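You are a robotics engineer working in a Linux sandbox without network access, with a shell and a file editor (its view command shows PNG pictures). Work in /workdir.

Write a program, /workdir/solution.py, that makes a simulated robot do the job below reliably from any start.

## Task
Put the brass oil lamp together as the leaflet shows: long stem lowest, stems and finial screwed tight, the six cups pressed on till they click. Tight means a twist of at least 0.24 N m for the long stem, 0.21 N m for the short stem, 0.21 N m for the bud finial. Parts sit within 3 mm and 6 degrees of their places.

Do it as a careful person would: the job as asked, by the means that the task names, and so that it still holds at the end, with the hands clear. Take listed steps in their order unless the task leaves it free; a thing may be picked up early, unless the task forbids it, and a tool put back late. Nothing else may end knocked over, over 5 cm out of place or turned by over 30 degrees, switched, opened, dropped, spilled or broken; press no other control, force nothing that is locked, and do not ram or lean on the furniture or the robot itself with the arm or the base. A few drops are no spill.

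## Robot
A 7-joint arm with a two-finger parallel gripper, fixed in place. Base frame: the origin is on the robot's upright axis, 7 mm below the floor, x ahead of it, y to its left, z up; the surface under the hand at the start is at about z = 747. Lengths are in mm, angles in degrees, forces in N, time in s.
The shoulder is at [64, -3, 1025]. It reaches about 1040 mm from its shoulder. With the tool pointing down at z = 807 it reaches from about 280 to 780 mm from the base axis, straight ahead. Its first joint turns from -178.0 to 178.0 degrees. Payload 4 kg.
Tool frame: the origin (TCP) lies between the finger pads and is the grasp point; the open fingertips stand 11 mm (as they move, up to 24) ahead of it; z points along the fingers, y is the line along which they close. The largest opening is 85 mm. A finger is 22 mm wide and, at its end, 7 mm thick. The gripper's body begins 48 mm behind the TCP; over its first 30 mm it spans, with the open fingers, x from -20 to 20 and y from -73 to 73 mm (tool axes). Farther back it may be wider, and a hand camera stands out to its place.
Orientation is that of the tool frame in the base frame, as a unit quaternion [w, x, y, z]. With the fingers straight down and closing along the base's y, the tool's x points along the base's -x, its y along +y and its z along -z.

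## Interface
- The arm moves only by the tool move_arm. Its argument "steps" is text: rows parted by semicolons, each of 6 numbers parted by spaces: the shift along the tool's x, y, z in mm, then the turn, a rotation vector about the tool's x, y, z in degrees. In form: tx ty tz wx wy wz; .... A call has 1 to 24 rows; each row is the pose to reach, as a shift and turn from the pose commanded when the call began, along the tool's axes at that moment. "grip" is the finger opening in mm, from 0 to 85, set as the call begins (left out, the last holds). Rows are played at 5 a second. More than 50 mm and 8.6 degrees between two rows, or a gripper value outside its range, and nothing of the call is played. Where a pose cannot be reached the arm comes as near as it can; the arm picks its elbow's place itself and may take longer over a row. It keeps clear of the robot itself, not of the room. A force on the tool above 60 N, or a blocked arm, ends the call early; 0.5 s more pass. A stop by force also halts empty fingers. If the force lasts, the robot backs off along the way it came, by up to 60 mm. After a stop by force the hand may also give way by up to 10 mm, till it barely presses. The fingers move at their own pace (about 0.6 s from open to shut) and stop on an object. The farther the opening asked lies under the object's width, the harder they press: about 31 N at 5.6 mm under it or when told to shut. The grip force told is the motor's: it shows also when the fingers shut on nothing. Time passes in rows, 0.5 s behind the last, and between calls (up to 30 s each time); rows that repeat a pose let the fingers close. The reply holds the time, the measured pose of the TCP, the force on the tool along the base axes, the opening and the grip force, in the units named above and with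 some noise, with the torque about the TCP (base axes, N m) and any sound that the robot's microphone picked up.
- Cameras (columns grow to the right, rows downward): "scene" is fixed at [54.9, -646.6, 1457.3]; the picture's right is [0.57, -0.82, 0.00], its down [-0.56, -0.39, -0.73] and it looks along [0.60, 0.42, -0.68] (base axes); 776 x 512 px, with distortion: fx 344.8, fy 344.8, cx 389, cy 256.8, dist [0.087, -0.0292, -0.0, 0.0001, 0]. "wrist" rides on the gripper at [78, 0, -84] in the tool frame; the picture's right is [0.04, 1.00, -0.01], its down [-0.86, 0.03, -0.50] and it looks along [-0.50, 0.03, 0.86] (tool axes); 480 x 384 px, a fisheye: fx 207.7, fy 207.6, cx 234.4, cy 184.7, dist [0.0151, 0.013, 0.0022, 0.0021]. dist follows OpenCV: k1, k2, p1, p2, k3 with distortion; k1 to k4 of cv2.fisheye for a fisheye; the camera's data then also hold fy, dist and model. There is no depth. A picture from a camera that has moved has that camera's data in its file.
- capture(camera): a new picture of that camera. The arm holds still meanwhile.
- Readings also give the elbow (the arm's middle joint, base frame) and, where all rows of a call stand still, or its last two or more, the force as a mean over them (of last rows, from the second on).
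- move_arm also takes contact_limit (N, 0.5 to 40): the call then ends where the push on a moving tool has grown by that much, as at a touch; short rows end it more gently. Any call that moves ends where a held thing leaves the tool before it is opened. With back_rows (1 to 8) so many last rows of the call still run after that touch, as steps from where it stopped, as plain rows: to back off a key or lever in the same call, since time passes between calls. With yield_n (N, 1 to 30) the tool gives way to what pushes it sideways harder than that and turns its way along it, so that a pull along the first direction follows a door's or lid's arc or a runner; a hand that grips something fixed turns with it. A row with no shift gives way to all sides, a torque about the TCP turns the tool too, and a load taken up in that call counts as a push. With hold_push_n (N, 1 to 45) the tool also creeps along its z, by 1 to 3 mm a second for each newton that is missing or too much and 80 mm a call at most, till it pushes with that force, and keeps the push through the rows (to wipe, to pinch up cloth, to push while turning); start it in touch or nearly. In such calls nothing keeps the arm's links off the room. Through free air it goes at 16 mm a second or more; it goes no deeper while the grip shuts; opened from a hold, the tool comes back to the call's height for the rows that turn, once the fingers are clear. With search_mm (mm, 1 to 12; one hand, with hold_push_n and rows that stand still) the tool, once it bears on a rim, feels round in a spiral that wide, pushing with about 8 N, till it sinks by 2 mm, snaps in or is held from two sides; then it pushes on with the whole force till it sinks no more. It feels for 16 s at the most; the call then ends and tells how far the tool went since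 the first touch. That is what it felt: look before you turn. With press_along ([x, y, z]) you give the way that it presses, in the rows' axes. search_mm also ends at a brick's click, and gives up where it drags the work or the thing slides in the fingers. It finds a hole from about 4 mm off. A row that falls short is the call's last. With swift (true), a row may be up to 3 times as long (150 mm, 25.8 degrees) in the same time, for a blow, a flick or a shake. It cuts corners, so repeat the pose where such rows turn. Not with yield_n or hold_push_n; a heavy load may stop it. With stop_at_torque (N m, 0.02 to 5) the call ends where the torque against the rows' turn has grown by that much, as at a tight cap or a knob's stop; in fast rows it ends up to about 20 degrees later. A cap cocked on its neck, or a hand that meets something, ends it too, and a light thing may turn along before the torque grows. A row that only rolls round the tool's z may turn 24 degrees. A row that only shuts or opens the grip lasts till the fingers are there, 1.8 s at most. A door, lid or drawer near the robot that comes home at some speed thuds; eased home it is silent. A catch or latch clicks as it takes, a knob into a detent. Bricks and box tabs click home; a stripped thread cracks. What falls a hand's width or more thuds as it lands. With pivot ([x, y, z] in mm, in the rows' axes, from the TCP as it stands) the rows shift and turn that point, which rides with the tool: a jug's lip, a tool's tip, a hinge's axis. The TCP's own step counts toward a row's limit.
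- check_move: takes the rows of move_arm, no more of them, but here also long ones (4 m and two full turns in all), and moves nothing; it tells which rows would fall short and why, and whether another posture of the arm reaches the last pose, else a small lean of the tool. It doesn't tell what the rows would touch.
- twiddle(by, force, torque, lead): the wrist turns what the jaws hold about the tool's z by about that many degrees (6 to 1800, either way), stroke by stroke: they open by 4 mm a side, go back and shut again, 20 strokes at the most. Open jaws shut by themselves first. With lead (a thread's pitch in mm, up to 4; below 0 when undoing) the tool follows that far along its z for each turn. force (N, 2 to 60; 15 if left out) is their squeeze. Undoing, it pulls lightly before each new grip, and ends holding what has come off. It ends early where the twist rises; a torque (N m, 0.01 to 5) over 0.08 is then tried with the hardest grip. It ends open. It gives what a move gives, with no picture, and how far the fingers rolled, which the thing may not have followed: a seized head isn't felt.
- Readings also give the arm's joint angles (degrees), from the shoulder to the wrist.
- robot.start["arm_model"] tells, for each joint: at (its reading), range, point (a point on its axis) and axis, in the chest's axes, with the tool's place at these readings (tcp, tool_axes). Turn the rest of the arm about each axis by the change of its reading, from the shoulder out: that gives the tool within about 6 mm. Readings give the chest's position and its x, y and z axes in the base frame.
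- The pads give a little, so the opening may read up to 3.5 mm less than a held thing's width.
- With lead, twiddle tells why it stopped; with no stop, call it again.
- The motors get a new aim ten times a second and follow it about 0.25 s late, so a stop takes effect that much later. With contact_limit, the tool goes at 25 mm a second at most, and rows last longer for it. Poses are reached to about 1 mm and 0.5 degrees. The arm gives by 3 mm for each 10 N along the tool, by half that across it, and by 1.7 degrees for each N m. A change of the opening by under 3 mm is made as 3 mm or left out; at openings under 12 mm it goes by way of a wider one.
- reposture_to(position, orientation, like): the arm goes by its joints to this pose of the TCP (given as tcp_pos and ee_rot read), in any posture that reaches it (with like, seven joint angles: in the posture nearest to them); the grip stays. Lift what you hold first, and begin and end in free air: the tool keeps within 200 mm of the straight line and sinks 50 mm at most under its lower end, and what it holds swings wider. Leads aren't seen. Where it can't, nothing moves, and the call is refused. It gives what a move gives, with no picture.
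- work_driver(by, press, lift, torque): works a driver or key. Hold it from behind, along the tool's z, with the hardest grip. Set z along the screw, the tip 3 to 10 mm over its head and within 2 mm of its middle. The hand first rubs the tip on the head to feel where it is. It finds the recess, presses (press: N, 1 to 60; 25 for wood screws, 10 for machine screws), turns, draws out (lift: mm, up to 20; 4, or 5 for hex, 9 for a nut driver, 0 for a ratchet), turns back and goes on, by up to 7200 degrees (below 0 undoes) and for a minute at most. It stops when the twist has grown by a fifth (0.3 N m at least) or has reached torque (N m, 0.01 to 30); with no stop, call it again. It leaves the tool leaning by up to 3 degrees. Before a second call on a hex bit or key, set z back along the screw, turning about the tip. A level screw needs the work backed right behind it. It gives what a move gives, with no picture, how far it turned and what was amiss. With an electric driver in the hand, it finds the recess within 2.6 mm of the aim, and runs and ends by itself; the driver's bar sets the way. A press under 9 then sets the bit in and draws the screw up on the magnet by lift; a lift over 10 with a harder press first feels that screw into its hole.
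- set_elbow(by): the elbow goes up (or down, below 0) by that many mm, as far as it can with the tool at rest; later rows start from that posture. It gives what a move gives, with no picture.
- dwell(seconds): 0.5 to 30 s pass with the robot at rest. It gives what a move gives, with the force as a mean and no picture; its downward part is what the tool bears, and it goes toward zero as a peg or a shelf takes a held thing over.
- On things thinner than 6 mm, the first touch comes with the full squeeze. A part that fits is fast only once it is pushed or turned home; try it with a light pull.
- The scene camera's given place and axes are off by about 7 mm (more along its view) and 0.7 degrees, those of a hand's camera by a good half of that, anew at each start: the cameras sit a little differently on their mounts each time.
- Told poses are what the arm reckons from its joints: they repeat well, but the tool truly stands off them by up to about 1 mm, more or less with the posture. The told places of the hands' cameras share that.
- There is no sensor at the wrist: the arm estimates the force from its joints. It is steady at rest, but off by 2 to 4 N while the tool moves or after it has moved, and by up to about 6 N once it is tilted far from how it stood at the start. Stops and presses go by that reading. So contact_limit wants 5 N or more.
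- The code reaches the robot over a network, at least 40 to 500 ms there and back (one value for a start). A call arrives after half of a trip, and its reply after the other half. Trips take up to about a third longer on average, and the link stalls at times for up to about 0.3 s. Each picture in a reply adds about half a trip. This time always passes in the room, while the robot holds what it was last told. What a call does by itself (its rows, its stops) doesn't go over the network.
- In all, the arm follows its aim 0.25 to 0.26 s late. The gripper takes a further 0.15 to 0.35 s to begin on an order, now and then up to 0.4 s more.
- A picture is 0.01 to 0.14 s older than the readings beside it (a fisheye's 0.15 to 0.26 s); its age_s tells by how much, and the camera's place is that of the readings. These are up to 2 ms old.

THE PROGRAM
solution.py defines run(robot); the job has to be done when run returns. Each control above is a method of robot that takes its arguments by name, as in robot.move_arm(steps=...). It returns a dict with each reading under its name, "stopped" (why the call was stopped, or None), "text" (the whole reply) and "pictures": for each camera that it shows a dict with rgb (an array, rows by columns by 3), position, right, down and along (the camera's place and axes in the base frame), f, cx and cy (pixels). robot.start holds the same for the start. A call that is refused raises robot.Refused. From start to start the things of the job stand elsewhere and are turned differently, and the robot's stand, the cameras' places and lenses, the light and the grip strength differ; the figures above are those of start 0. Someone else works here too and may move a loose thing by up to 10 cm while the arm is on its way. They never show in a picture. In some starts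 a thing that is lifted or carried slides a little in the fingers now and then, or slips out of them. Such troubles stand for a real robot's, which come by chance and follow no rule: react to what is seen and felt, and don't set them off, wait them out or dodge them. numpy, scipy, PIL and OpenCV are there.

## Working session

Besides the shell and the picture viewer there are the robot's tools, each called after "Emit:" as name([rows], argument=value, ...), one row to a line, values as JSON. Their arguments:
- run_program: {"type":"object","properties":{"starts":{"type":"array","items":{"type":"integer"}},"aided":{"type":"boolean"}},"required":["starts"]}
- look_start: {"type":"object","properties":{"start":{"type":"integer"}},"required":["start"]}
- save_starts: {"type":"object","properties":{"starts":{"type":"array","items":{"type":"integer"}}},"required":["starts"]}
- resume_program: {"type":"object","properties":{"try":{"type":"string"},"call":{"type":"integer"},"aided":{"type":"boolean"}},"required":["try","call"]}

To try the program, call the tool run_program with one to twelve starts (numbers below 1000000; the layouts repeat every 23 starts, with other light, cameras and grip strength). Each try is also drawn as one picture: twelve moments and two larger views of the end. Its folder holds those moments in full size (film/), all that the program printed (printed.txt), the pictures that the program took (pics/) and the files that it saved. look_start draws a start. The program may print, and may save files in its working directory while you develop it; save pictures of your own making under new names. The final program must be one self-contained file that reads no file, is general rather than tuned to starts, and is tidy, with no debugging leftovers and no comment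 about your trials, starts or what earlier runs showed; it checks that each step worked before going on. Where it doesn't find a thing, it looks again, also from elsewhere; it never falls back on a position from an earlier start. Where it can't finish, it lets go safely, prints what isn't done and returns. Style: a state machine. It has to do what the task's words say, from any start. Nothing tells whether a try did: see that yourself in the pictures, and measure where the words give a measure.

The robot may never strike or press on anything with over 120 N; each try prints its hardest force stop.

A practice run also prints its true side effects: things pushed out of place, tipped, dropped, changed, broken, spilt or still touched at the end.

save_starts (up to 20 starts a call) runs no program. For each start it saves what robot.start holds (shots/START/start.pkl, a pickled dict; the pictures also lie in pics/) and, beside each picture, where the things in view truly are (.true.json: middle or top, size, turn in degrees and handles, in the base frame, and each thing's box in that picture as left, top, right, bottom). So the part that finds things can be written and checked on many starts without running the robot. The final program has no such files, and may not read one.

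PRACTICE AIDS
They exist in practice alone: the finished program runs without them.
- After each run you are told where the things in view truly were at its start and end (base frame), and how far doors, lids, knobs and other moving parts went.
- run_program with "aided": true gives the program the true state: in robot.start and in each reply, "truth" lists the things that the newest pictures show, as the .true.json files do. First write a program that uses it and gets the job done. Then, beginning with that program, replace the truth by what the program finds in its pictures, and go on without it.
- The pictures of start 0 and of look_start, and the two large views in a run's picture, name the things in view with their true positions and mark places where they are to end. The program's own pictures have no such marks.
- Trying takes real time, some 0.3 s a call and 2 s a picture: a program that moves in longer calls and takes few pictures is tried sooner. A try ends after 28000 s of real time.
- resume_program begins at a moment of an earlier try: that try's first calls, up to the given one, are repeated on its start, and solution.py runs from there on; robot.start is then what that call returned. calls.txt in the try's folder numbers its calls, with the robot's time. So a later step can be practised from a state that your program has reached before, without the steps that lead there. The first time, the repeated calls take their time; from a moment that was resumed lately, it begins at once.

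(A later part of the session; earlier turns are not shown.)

Emit:
run_program(starts=[73,20011,31407,48222,57630,66049,79115,83377,90904,123456,654321,777001])

```text
start 73: the program ran to its end; ended at 956 s after 440 calls; force stops 0; side effects: none; picture: runs/053_start73/film.png
truly, at the start (base frame, mm): lamp foot middle [608.0, 270.0, 774.0], turned -88.0 degrees; drip pan middle [526.0, 484.0, 748.0], turned -78.0 degrees; branch ring middle [701.0, 483.0, 748.0], turned -67.0 degrees; crown dish middle [463.0, 121.0, 748.0], turned -47.0 degrees; long stem middle [605.0, 667.0, 785.0], turned -87.0 degrees; short stem middle [676.0, -13.0, 777.0], turned -79.0 degrees; bud finial middle [394.0, 558.0, 767.0], turned -89.0 degrees; oil cup middle [419.0, 268.0, 752.0], turned -106.0 degrees; oil cup middle [750.0, 207.0, 752.0], turned -95.0 degrees; oil cup middle [494.0, -52.0, 752.0], turned -131.0 degrees; oil cup middle [606.0, 142.0, 752.0], turned -89.0 degrees; oil cup middle [657.0, 68.0, 752.0], turned -93.0 degrees; oil cup middle [607.0, -18.0, 752.0], turned -94.0 degrees
truly, at the end (base frame, mm): lamp foot middle [497.0, 277.0, 774.0], turned -170.0 degrees; drip pan middle [497.0, 276.0, 789.0], turned -90.0 degrees; branch ring middle [497.0, 277.0, 872.0], turned -75.0 degrees; crown dish middle [496.0, 276.0, 938.0], turned -42.0 degrees; long stem middle [497.0, 277.0, 845.0], turned 22.0 degrees; short stem middle [497.0, 277.0, 919.0], turned 77.0 degrees; bud finial middle [497.0, 277.0, 976.0], turned 90.0 degrees; oil cup middle [480.0, 343.0, 883.0], turned -75.0 degrees; oil cup middle [563.0, 259.0, 883.0], turned -93.0 degrees; oil cup middle [448.0, 229.0, 883.0], turned 134.0 degrees; oil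 cup middle [545.0, 325.0, 883.0], turned -94.0 degrees; oil cup middle [514.0, 211.0, 883.0], turned 154.0 degrees; oil cup middle [431.0, 295.0, 883.0], turned 108.0 degrees
The long stem took a twist of 0.66 N m.
The short stem took a twist of 0.59 N m.
The bud finial took a twist of 0.60 N m.
The lamp is put together.

start 20011: the program ran to its end; ended at 1111 s after 520 calls; force stops 0; side effects: none; picture: runs/053_start20011/film.png
truly, at the start (base frame, mm): lamp foot middle [614.0, 313.0, 775.0], turned -90.0 degrees; drip pan middle [529.0, 455.0, 750.0], turned -98.0 degrees; branch ring middle [747.0, 504.0, 750.0], turned -80.0 degrees; crown dish middle [697.0, 98.0, 750.0], turned -105.0 degrees; long stem middle [721.0, 36.0, 786.0], turned -127.0 degrees; short stem middle [662.0, 585.0, 778.0], turned -125.0 degrees; bud finial middle [463.0, 556.0, 769.0], turned -71.0 degrees; oil cup middle [476.0, 218.0, 755.0], turned -87.0 degrees; oil cup middle [510.0, 82.0, 755.0], turned -101.0 degrees; oil cup middle [499.0, -38.0, 755.0], turned -91.0 degrees; oil cup middle [600.0, 172.0, 755.0], turned -94.0 degrees; oil cup middle [599.0, 49.0, 755.0], turned -119.0 degrees; oil cup middle [759.0, -44.0, 755.0], turned -50.0 degrees
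truly, at the end (base frame, mm): lamp foot middle [479.0, 308.0, 775.0], turned -178.0 degrees; drip pan middle [479.0, 308.0, 790.0], turned -103.0 degrees; branch ring middle [479.0, 309.0, 871.0], turned -89.0 degrees; crown dish middle [479.0, 309.0, 936.0], turned -90.0 degrees; long stem middle [479.0, 308.0, 845.0], turned -118.0 degrees; short stem middle [479.0, 308.0, 917.0], turned -172.0 degrees; bud finial middle [479.0, 308.0, 973.0], turned -22.0 degrees; oil cup middle [538.0, 277.0, 882.0], turned -168.0 degrees; oil cup middle [478.0, 375.0, 882.0], turned 17.0 degrees; oil cup middle [481.0, 242.0, 882.0], turned 158.0 degrees; oil cup middle [536.0, 343.0, 882.0], turned -40.0 degrees; oil cup middle [421.0, 341.0, 882.0], turned -13.0 degrees; oil cup middle [422.0, 274.0, 882.0], turned 23.0 degrees
The long stem took a twist of 0.62 N m.
The short stem took a twist of 0.56 N m.
The bud finial took a twist of 0.64 N m.
The lamp is put together.

start 31407: the program ran to its end; ended at 1096 s after 522 calls; force stops 0; side effects: none; picture: runs/053_start31407/film.png
truly, at the start (base frame, mm): lamp foot middle [675.0, 133.0, 771.0], turned -94.0 degrees; drip pan middle [625.0, 327.0, 746.0], turned -109.0 degrees; branch ring middle [826.0, 355.0, 746.0], turned -100.0 degrees; crown dish middle [569.0, -219.0, 746.0], turned -66.0 degrees; long stem middle [619.0, 513.0, 782.0], turned -114.0 degrees; short stem middle [820.0, 460.0, 774.0], turned -84.0 degrees; bud finial middle [724.0, -123.0, 765.0], turned -127.0 degrees; oil cup middle [555.0, 2.0, 751.0], turned -83.0 degrees; oil cup middle [490.0, -26.0, 751.0], turned -147.0 degrees; oil cup middle [509.0, -80.0, 751.0], turned -130.0 degrees; oil cup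 middle [618.0, -18.0, 751.0], turned -100.0 degrees; oil cup middle [630.0, -101.0, 751.0], turned -87.0 degrees; oil cup middle [727.0, -68.0, 751.0], turned -130.0 degrees
truly, at the end (base frame, mm): lamp foot middle [550.0, 167.0, 771.0], turned 168.0 degrees; drip pan middle [550.0, 167.0, 786.0], turned -118.0 degrees; branch ring middle [550.0, 168.0, 867.0], turned -107.0 degrees; crown dish middle [550.0, 167.0, 931.0], turned -30.0 degrees; long stem middle [550.0, 167.0, 841.0], turned 19.0 degrees; short stem middle [550.0, 167.0, 913.0], turned 59.0 degrees; bud finial middle [550.0, 167.0, 968.0], turned 30.0 degrees; oil cup middle [615.0, 182.0, 877.0], turned -32.0 degrees; oil cup middle [595.0, 119.0, 877.0], turned 172.0 degrees; oil cup middle [505.0, 217.0, 877.0], turned 44.0 degrees; oil cup middle [570.0, 231.0, 877.0], turned 0.0 degrees; oil cup middle [530.0, 104.0, 877.0], turned 145.0 degrees; oil cup middle [485.0, 153.0, 877.0], turned 26.0 degrees
The long stem took a twist of 0.80 N m.
The short stem took a twist of 0.53 N m.
The bud finial took a twist of 0.55 N m.
The lamp is put together.

start 48222: the program ran to its end; ended at 1294 s after 554 calls; force stops 0; side effects: none; picture: runs/053_start48222/film.png
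truly, at the start (base frame, mm): lamp foot middle [663.0, 317.0, 774.0], turned -86.0 degrees; drip pan middle [597.0, 488.0, 749.0], turned -70.0 degrees; branch ring middle [748.0, 538.0, 749.0], turned -102.0 degrees; crown dish middle [574.0, 65.0, 749.0], turned -68.0 degrees; long stem middle [500.0, 478.0, 785.0], turned -74.0 degrees; short stem middle [608.0, 669.0, 777.0], turned -81.0 degrees; bud finial middle [696.0, 34.0, 768.0], turned -135.0 degrees; oil cup middle [537.0, 139.0, 754.0], turned -109.0 degrees; oil cup middle [787.0, 135.0, 754.0], turned -49.0 degrees; oil cup middle [439.0, 92.0, 754.0], turned -120.0 degrees; oil cup middle [698.0, 171.0, 754.0], turned -92.0 degrees; oil cup middle [430.0, 174.0, 754.0], turned -69.0 degrees; oil cup middle [642.0, 73.0, 754.0], turned -93.0 degrees
truly, at the end (base frame, mm): lamp foot middle [472.0, 328.0, 774.0], turned 71.0 degrees; drip pan middle [472.0, 329.0, 788.0], turned -69.0 degrees; branch ring middle [471.0, 328.0, 867.0], turned 90.0 degrees; crown dish middle [472.0, 328.0, 930.0], turned -170.0 degrees; long stem middle [472.0, 328.0, 841.0], turned 19.0 degrees; short stem middle [472.0, 328.0, 912.0], turned -170.0 degrees; bud finial middle [472.0, 328.0, 966.0], turned -23.0 degrees; oil cup middle [472.0, 393.0, 877.0], turned -3.0 degrees; oil cup middle [527.0, 295.0, 877.0], turned -118.0 degrees; oil cup middle [415.0, 361.0, 877.0], turned -16.0 degrees; oil cup middle [471.0, 263.0, 877.0], turned 134.0 degrees; oil cup middle [527.0, 360.0, 877.0], turned -96.0 degrees; oil cup middle [415.0, 296.0, 877.0], turned 76.0 degrees
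The long stem took a twist of 0.54 N m.
The short stem took a twist of 0.55 N m.
The bud finial took a twist of 0.55 N m.
The lamp is put together.

start 57630: the program ran to its end; ended at 997 s after 462 calls; force stops 0; side effects: none; picture: runs/053_start57630/film.png
truly, at the start (base frame, mm): lamp foot middle [595.0, 260.0, 777.0], turned -118.0 degrees; drip pan middle [766.0, 492.0, 753.0], turned -88.0 degrees; branch ring middle [525.0, 412.0, 753.0], turned 151.0 degrees; crown dish middle [775.0, 57.0, 753.0], turned -103.0 degrees; long stem middle [586.0, 559.0, 787.0], turned -79.0 degrees; short stem middle [478.0, 535.0, 780.0], turned -66.0 degrees; bud finial middle [750.0, 0.0, 771.0], turned -82.0 degrees; oil cup middle [461.0, 126.0, 757.0], turned -67.0 degrees; oil cup middle [454.0, 43.0, 757.0], turned -93.0 degrees; oil cup middle [502.0, -33.0, 757.0], turned -49.0 degrees; oil cup middle [662.0, 124.0, 757.0], turned -60.0 degrees; oil cup middle [637.0, 22.0, 757.0], turned -53.0 degrees; oil cup middle [576.0, -69.0, 757.0], turned -78.0 degrees
truly, at the end (base frame, mm): lamp foot middle [528.0, 221.0, 777.0], turned 155.0 degrees; drip pan middle [529.0, 221.0, 791.0], turned 177.0 degrees; branch ring middle [528.0, 222.0, 867.0], turned 130.0 degrees; crown dish middle [529.0, 221.0, 928.0], turned -123.0 degrees; long stem middle [528.0, 221.0, 843.0], turned 122.0 degrees; short stem middle [528.0, 221.0, 911.0], turned -154.0 degrees; bud finial middle [528.0, 221.0, 964.0], turned 57.0 degrees; oil cup middle [550.0, 281.0, 877.0], turned 21.0 degrees; oil cup middle [569.0, 173.0, 877.0], turned 177.0 degrees; oil cup middle [506.0, 163.0, 877.0], turned 177.0 degrees; oil cup middle [590.0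, 233.0, 877.0], turned -91.0 degrees; oil cup middle [488.0, 270.0, 877.0], turned 105.0 degrees; oil cup middle [466.0, 211.0, 877.0], turned -29.0 degrees
PICK: the lamp foot is no longer in its place
The long stem took a twist of 0.68 N m.
The short stem took a twist of 0.56 N m.
The bud finial took a twist of 0.54 N m.
The lamp is put together.

start 66049: the program ran to its end; ended at 983 s after 416 calls; force stops 0; side effects: none; picture: runs/053_start66049/film.png
truly, at the start (base frame, mm): lamp foot middle [581.0, 324.0, 782.0], turned -100.0 degrees; drip pan middle [441.0, 527.0, 757.0], turned -68.0 degrees; branch ring middle [673.0, 581.0, 757.0], turned -72.0 degrees; crown dish middle [501.0, -4.0, 757.0], turned -111.0 degrees; long stem middle [509.0, 635.0, 793.0], turned -73.0 degrees; short stem middle [540.0, 687.0, 785.0], turned -110.0 degrees; bud finial middle [703.0, 99.0, 776.0], turned -101.0 degrees; oil cup middle [469.0, 191.0, 762.0], turned -110.0 degrees; oil cup middle [697.0, 222.0, 762.0], turned -97.0 degrees; oil cup middle [502.0, 72.0, 762.0], turned -101.0 degrees; oil cup middle [576.0, 185.0, 762.0], turned -41.0 degrees; oil cup middle [598.0, 102.0, 762.0], turned -90.0 degrees; oil cup middle [664.0, -6.0, 762.0], turned -100.0 degrees
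truly, at the end (base frame, mm): lamp foot middle [443.0, 347.0, 782.0], turned 144.0 degrees; drip pan middle [442.0, 348.0, 797.0], turned -80.0 degrees; branch ring middle [443.0, 347.0, 877.0], turned -73.0 degrees; crown dish middle [443.0, 347.0, 940.0], turned -45.0 degrees; long stem middle [443.0, 347.0, 851.0], turned -141.0 degrees; short stem middle [443.0, 347.0, 922.0], turned -165.0 degrees; bud finial middle [443.0, 347.0, 977.0], turned 97.0 degrees; oil cup middle [488.0, 395.0, 887.0], turned -134.0 degrees; oil cup middle [463.0, 284.0, 887.0], turned 141.0 degrees; oil cup middle [423.0, 410.0, 887.0], turned 29.0 degrees; oil cup middle [507.0, 333.0, 887.0], turned -106.0 degrees; oil cup middle [379.0, 361.0, 887.0], turned 99.0 degrees; oil cup middle [399.0, 299.0, 887.0], turned 161.0 degrees
The long stem took a twist of 0.79 N m.
The short stem took a twist of 0.54 N m.
The bud finial took a twist of 0.60 N m.
The lamp is put together.

start 79115: the program ran to its end; ended at 990 s after 449 calls; force stops 0; side effects: none; picture: runs/053_start79115/film.png
truly, at the start (base frame, mm): lamp foot middle [570.0, 369.0, 772.0], turned -76.0 degrees; drip pan middle [467.0, 575.0, 747.0], turned -80.0 degrees; branch ring middle [656.0, 617.0, 747.0], turned -62.0 degrees; crown dish middle [413.0, 307.0, 747.0], turned -80.0 degrees; long stem middle [688.0, 114.0, 782.0], turned -47.0 degrees; short stem middle [439.0, 656.0, 775.0], turned -75.0 degrees; bud finial middle [331.0, 628.0, 766.0], turned -101.0 degrees; oil cup middle [680.0, 227.0, 752.0], turned -113.0 degrees; oil cup middle [527.0, 155.0, 752.0], turned -125.0 degrees; oil cup middle [452.0, 70.0, 752.0], turned -51.0 degrees; oil cup middle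 [561.0, 228.0, 752.0], turned -108.0 degrees; oil cup middle [589.0, 160.0, 752.0], turned -90.0 degrees; oil cup middle [718.0, 59.0, 752.0], turned -110.0 degrees
truly, at the end (base frame, mm): lamp foot middle [449.0, 338.0, 772.0], turned -176.0 degrees; drip pan middle [450.0, 338.0, 786.0], turned -95.0 degrees; branch ring middle [450.0, 338.0, 864.0], turned -67.0 degrees; crown dish middle [450.0, 338.0, 926.0], turned -85.0 degrees; long stem middle [449.0, 338.0, 839.0], turned 35.0 degrees; short stem middle [449.0, 338.0, 908.0], turned -81.0 degrees; bud finial middle [449.0, 338.0, 962.0], turned 97.0 degrees; oil cup middle [474.0, 279.0, 874.0], turned 127.0 degrees; oil cup middle [513.0, 330.0, 874.0], turned -180.0 degrees; oil cup middle [386.0, 346.0, 874.0], turned 144.0 degrees; oil cup middle [489.0, 389.0, 874.0], turned -111.0 degrees; oil cup middle [425.0, 397.0, 874.0], turned 39.0 degrees; oil cup middle [411.0, 287.0, 874.0], turned 150.0 degrees
The long stem took a twist of 0.78 N m.
The short stem took a twist of 0.60 N m.
The bud finial took a twist of 0.58 N m.
The lamp is put together.

start 83377: the program ran to its end; ended at 1167 s after 459 calls; force stops 0; side effects: none; picture: runs/053_start83377/film.png
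truly, at the start (base frame, mm): lamp foot middle [589.0, 330.0, 778.0], turned -41.0 degrees; drip pan middle [490.0, 510.0, 755.0], turned -63.0 degrees; branch ring middle [697.0, 611.0, 755.0], turned -79.0 degrees; crown dish middle [656.0, 6.0, 755.0], turned -104.0 degrees; long stem middle [492.0, 609.0, 788.0], turned -94.0 degrees; short stem middle [582.0, 710.0, 781.0], turned -112.0 degrees; bud finial middle [731.0, 74.0, 772.0], turned -110.0 degrees; oil cup middle [534.0, 221.0, 759.0], turned -74.0 degrees; oil cup middle [500.0, 166.0, 759.0], turned -80.0 degrees; oil cup middle [614.0, 96.0, 759.0], turned -46.0 degrees; oil cup middle [667.0, 187.0, 759.0], turned -94.0 degrees; oil cup middle [746.0, 199.0, 759.0], turned -60.0 degrees; oil cup middle [572.0, 45.0, 759.0], turned -85.0 degrees
truly, at the end (base frame, mm): lamp foot middle [440.0, 339.0, 778.0], turned -170.0 degrees; drip pan middle [439.0, 339.0, 792.0], turned -71.0 degrees; branch ring middle [440.0, 340.0, 866.0], turned -94.0 degrees; crown dish middle [439.0, 339.0, 926.0], turned -90.0 degrees; long stem middle [440.0, 339.0, 842.0], turned -53.0 degrees; short stem middle [440.0, 339.0, 909.0], turned -78.0 degrees; bud finial middle [440.0, 339.0, 960.0], turned -170.0 degrees; oil cup middle [495.0, 366.0, 876.0], turned -133.0 degrees; oil cup middle [445.0, 401.0, 876.0], turned 14.0 degrees; oil cup middle [435.0, 279.0, 876.0], turned -178.0 degrees; oil cup middle [389.0, 375.0, 876.0], turned 71.0 degrees; oil cup middle [491.0, 305.0, 876.0], turned -140.0 degrees; oil cup middle [385.0, 313.0, 876.0], turned -30.0 degrees
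The long stem took a twist of 0.63 N m.
The short stem took a twist of 0.60 N m.
The bud finial took a twist of 0.53 N m.
The lamp is put together.

start 90904: the program ran to its end; ended at 1000 s after 427 calls; force stops 0; side effects: none; picture: runs/053_start90904/film.png
truly, at the start (base frame, mm): lamp foot middle [648.0, 384.0, 780.0], turned -93.0 degrees; drip pan middle [448.0, 619.0, 753.0], turned -66.0 degrees; branch ring middle [629.0, 628.0, 753.0], turned -76.0 degrees; crown dish middle [699.0, 226.0, 753.0], turned -94.0 degrees; long stem middle [326.0, 562.0, 792.0], turned -56.0 degrees; short stem middle [728.0, 127.0, 783.0], turned -116.0 degrees; bud finial middle [413.0, 778.0, 774.0], turned -57.0 degrees; oil cup middle [433.0, 314.0, 758.0], turned -60.0 degrees; oil cup middle [485.0, 262.0, 758.0], turned -59.0 degrees; oil cup middle [430.0, 174.0, 758.0], turned -96.0 degrees; oil cup middle [596.0, 243.0, 758.0], turned -72.0 degrees; oil cup middle [525.0, 121.0, 758.0], turned -111.0 degrees; oil cup middle [704.0, 71.0, 758.0], turned -39.0 degrees
truly, at the end (base frame, mm): lamp foot middle [379.0, 401.0, 780.0], turned -177.0 degrees; drip pan middle [379.0, 401.0, 796.0], turned -78.0 degrees; branch ring middle [379.0, 402.0, 882.0], turned -83.0 degrees; crown dish middle [379.0, 401.0, 951.0], turned -72.0 degrees; long stem middle [379.0, 401.0, 854.0], turned 78.0 degrees; short stem middle [379.0, 401.0, 931.0], turned 49.0 degrees; bud finial middle [379.0, 401.0, 990.0], turned 11.0 degrees; oil cup middle [388.0, 331.0, 893.0], turned 167.0 degrees; oil cup middle [436.0, 444.0, 893.0], turned -90.0 degrees; oil cup middle [371.0, 472.0, 893.0], turned -60.0 degrees; oil cup middle [444.0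, 373.0, 893.0], turned -86.0 degrees; oil cup middle [314.0, 430.0, 893.0], turned -2.0 degrees; oil cup middle [322.0, 359.0, 893.0], turned 137.0 degrees
The long stem took a twist of 0.69 N m.
The short stem took a twist of 0.57 N m.
The bud finial took a twist of 0.53 N m.
The lamp is put together.

start 123456: the program ran to its end; ended at 921 s after 403 calls; force stops 0; side effects: none; picture: runs/053_start123456/film.png
truly, at the start (base frame, mm): lamp foot middle [595.0, 260.0, 777.0], turned -118.0 degrees; drip pan middle [766.0, 492.0, 753.0], turned -88.0 degrees; branch ring middle [525.0, 412.0, 753.0], turned 151.0 degrees; crown dish middle [775.0, 57.0, 753.0], turned -103.0 degrees; long stem middle [586.0, 559.0, 787.0], turned -79.0 degrees; short stem middle [478.0, 535.0, 780.0], turned -66.0 degrees; bud finial middle [750.0, 0.0, 771.0], turned -82.0 degrees; oil cup middle [461.0, 126.0, 757.0], turned -67.0 degrees; oil cup middle [454.0, 43.0, 757.0], turned -93.0 degrees; oil cup middle [502.0, -33.0, 757.0], turned -49.0 degrees; oil cup middle [662.0, 124.0, 757.0], turned -60.0 degrees; oil cup middle [637.0, 22.0, 757.0], turned -53.0 degrees; oil cup middle [576.0, -69.0, 757.0], turned -78.0 degrees
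truly, at the end (base frame, mm): lamp foot middle [529.0, 219.0, 777.0], turned 177.0 degrees; drip pan middle [530.0, 219.0, 791.0], turned -100.0 degrees; branch ring middle [530.0, 219.0, 867.0], turned 134.0 degrees; crown dish middle [530.0, 219.0, 928.0], turned -120.0 degrees; long stem middle [529.0, 219.0, 843.0], turned -144.0 degrees; short stem middle [529.0, 219.0, 911.0], turned -145.0 degrees; bud finial middle [529.0, 219.0, 964.0], turned 61.0 degrees; oil cup middle [547.0, 280.0, 877.0], turned 20.0 degrees; oil cup middle [574.0, 174.0, 878.0], turned -176.0 degrees; oil cup middle [513.0, 159.0, 878.0], turned 177.0 degrees; oil cup middle [591.0, 235.0, 877.0], turned -31.0 degrees; oil cup middle [486.0, 264.0, 877.0], turned 111.0 degrees; oil cup middle [469.0, 204.0, 877.0], turned -92.0 degrees
The long stem took a twist of 0.78 N m.
The short stem took a twist of 0.54 N m.
The bud finial took a twist of 0.58 N m.
The lamp is put together.

start 654321: the program ran to its end; ended at 1379 s after 688 calls; force stops 0; side effects: none; picture: runs/053_start654321/film.png
truly, at the start (base frame, mm): lamp foot middle [676.0, 136.0, 782.0], turned -98.0 degrees; drip pan middle [502.0, 263.0, 758.0], turned -132.0 degrees; branch ring middle [825.0, 339.0, 758.0], turned -82.0 degrees; crown dish middle [689.0, 27.0, 758.0], turned -150.0 degrees; long stem middle [748.0, -118.0, 792.0], turned -62.0 degrees; short stem middle [676.0, 550.0, 784.0], turned -74.0 degrees; bud finial middle [573.0, 488.0, 776.0], turned -133.0 degrees; oil cup middle [518.0, 141.0, 762.0], turned -108.0 degrees; oil cup middle [592.0, -13.0, 762.0], turned -77.0 degrees; oil cup middle [462.0, 5.0, 762.0], turned -113.0 degrees; oil cup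 middle [773.0, 64.0, 762.0], turned -112.0 degrees; oil cup middle [754.0, -13.0, 762.0], turned -103.0 degrees; oil cup middle [653.0, -122.0, 762.0], turned -102.0 degrees
truly, at the end (base frame, mm): lamp foot middle [561.0, 136.0, 782.0], turned 165.0 degrees; drip pan middle [560.0, 136.0, 796.0], turned -151.0 degrees; branch ring middle [561.0, 136.0, 871.0], turned -100.0 degrees; crown dish middle [560.0, 136.0, 932.0], turned -150.0 degrees; long stem middle [561.0, 136.0, 847.0], turned 138.0 degrees; short stem middle [561.0, 136.0, 915.0], turned 69.0 degrees; bud finial middle [561.0, 136.0, 967.0], turned 177.0 degrees; oil cup middle [608.0, 96.0, 881.0], turned 162.0 degrees; oil cup middle [619.0, 157.0, 881.0], turned -27.0 degrees; oil cup middle [513.0, 176.0, 881.0], turned -59.0 degrees; oil cup middle [571.0, 197.0, 881.0], turned -3.0 degrees; oil cup middle [550.0, 74.0, 881.0], turned 124.0 degrees; oil cup middle [502.0, 114.0, 881.0], turned -160.0 degrees
The drip pan has slid in the fingers; taking it anew.
The long stem has slid in the fingers; taking it anew.
The long stem took a twist of 0.62 N m.
The short stem took a twist of 0.43 N m.
The bud finial took a twist of 0.47 N m.
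ALIGN: stopped in row 6: the held thing left the tool; the commanded pose is now the measured one
PICK: stopped in row 3: the held thing left the tool; the commanded pose is now the measured one
PICK: the oil cup is no longer in its place
The lamp is put together.

start 777001: the program ran to its end; ended at 1141 s after 426 calls; force stops 0; side effects: none; picture: runs/053_start777001/film.png
truly, at the start (base frame, mm): lamp foot middle [595.0, 260.0, 777.0], turned -118.0 degrees; drip pan middle [766.0, 492.0, 753.0], turned -88.0 degrees; branch ring middle [525.0, 412.0, 753.0], turned 151.0 degrees; crown dish middle [775.0, 58.0, 753.0], turned -103.0 degrees; long stem middle [586.0, 559.0, 787.0], turned -78.0 degrees; short stem middle [478.0, 535.0, 780.0], turned -66.0 degrees; bud finial middle [750.0, 0.0, 771.0], turned -82.0 degrees; oil cup middle [461.0, 126.0, 757.0], turned -67.0 degrees; oil cup middle [454.0, 43.0, 757.0], turned -93.0 degrees; oil cup middle [502.0, -33.0, 757.0], turned -49.0 degrees; oil cup middle [662.0, 125.0, 757.0], turned -60.0 degrees; oil cup middle [637.0, 22.0, 757.0], turned -53.0 degrees; oil cup middle [576.0, -69.0, 757.0], turned -78.0 degrees
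truly, at the end (base frame, mm): lamp foot middle [531.0, 222.0, 777.0], turned -33.0 degrees; drip pan middle [531.0, 222.0, 791.0], turned 49.0 degrees; branch ring middle [532.0, 222.0, 867.0], turned 125.0 degrees; crown dish middle [532.0, 222.0, 928.0], turned -125.0 degrees; long stem middle [531.0, 222.0, 843.0], turned -2.0 degrees; short stem middle [531.0, 222.0, 911.0], turned -158.0 degrees; bud finial middle [531.0, 222.0, 964.0], turned 49.0 degrees; oil cup middle [559.0, 279.0, 877.0], turned 14.0 degrees; oil cup middle [568.0, 170.0, 877.0], turned 177.0 degrees; oil cup middle [505.0, 165.0, 877.0], turned 170.0 degrees; oil cup middle [595.0, 227.0, 877.0], turned -98.0 degrees; oil cup middle [496.0, 274.0, 877.0], turned 99.0 degrees; oil cup middle [469.0, 217.0, 877.0], turned -31.0 degrees
The long stem took a twist of 0.74 N m.
The short stem took a twist of 0.55 N m.
The bud finial took a twist of 0.53 N m.
The lamp is put together.
```

```bash
cd /workdir; cmp solution.py runs/053_start777001/solution.py && echo unchanged; P="runs/049_*/printed.txt runs/050_*/printed.txt runs/051_*/printed.txt runs/053_*/printed.txt"; echo done $(grep -l "put together" $P | wc -l); echo drops $(grep -h "left the tool" $P | wc -l) in $(grep -l "left the tool" $P | wc -l); echo slid $(grep -h "has slid" $P | wc -l); grep -ho "twist of [0-9.]*" $P | sort | sed -n '1p;$p'; grep -n -E "open\(|truth|pickle|imwrite" solution.py
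```

```text
unchanged
done 38
drops 9 in 6
slid 2
twist of 0.38
twist of 0.85
```

View /workdir/runs/053_start654321/film.png

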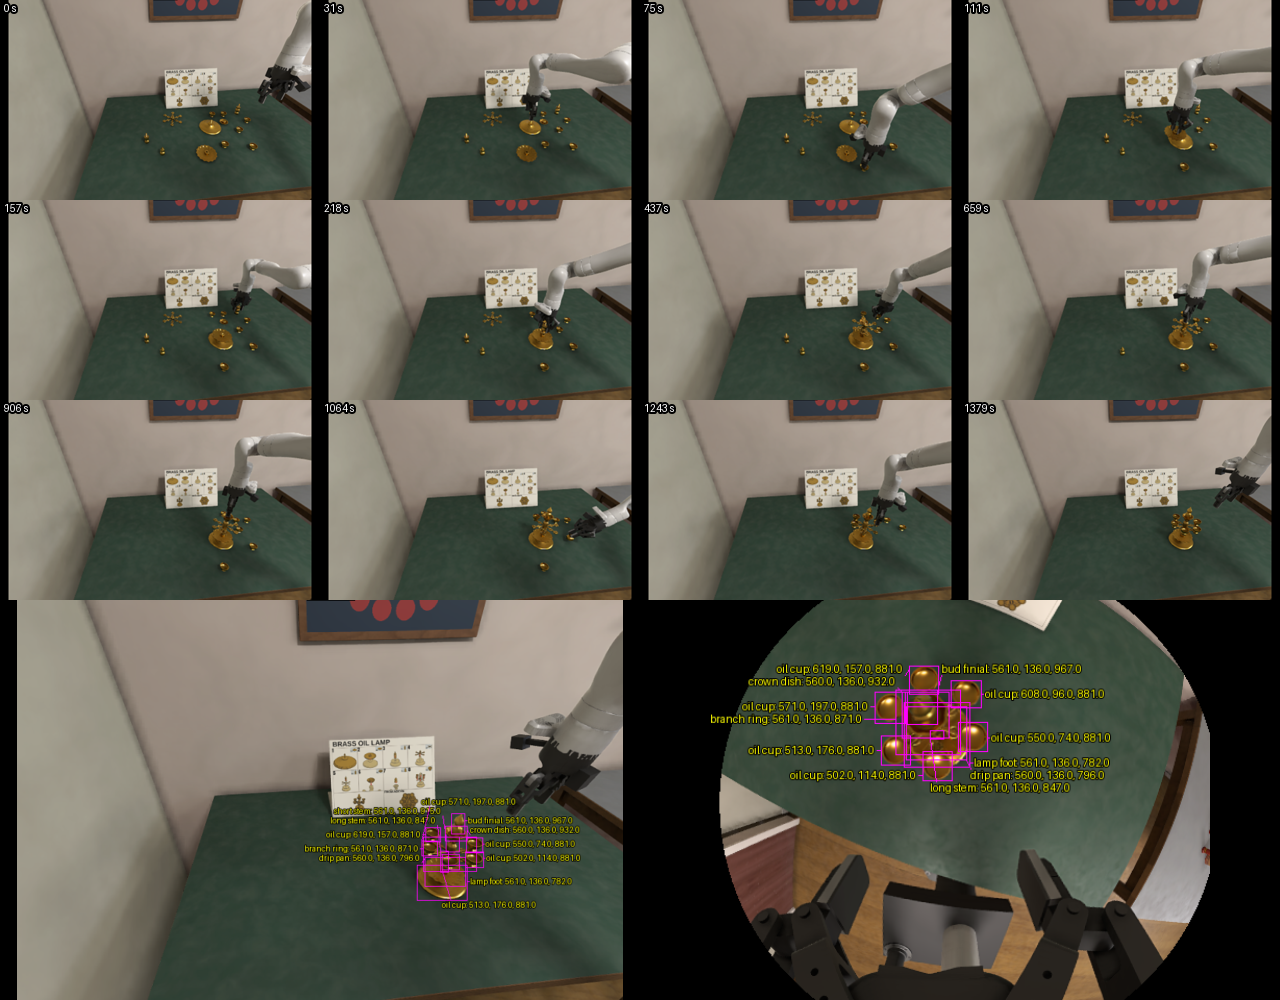

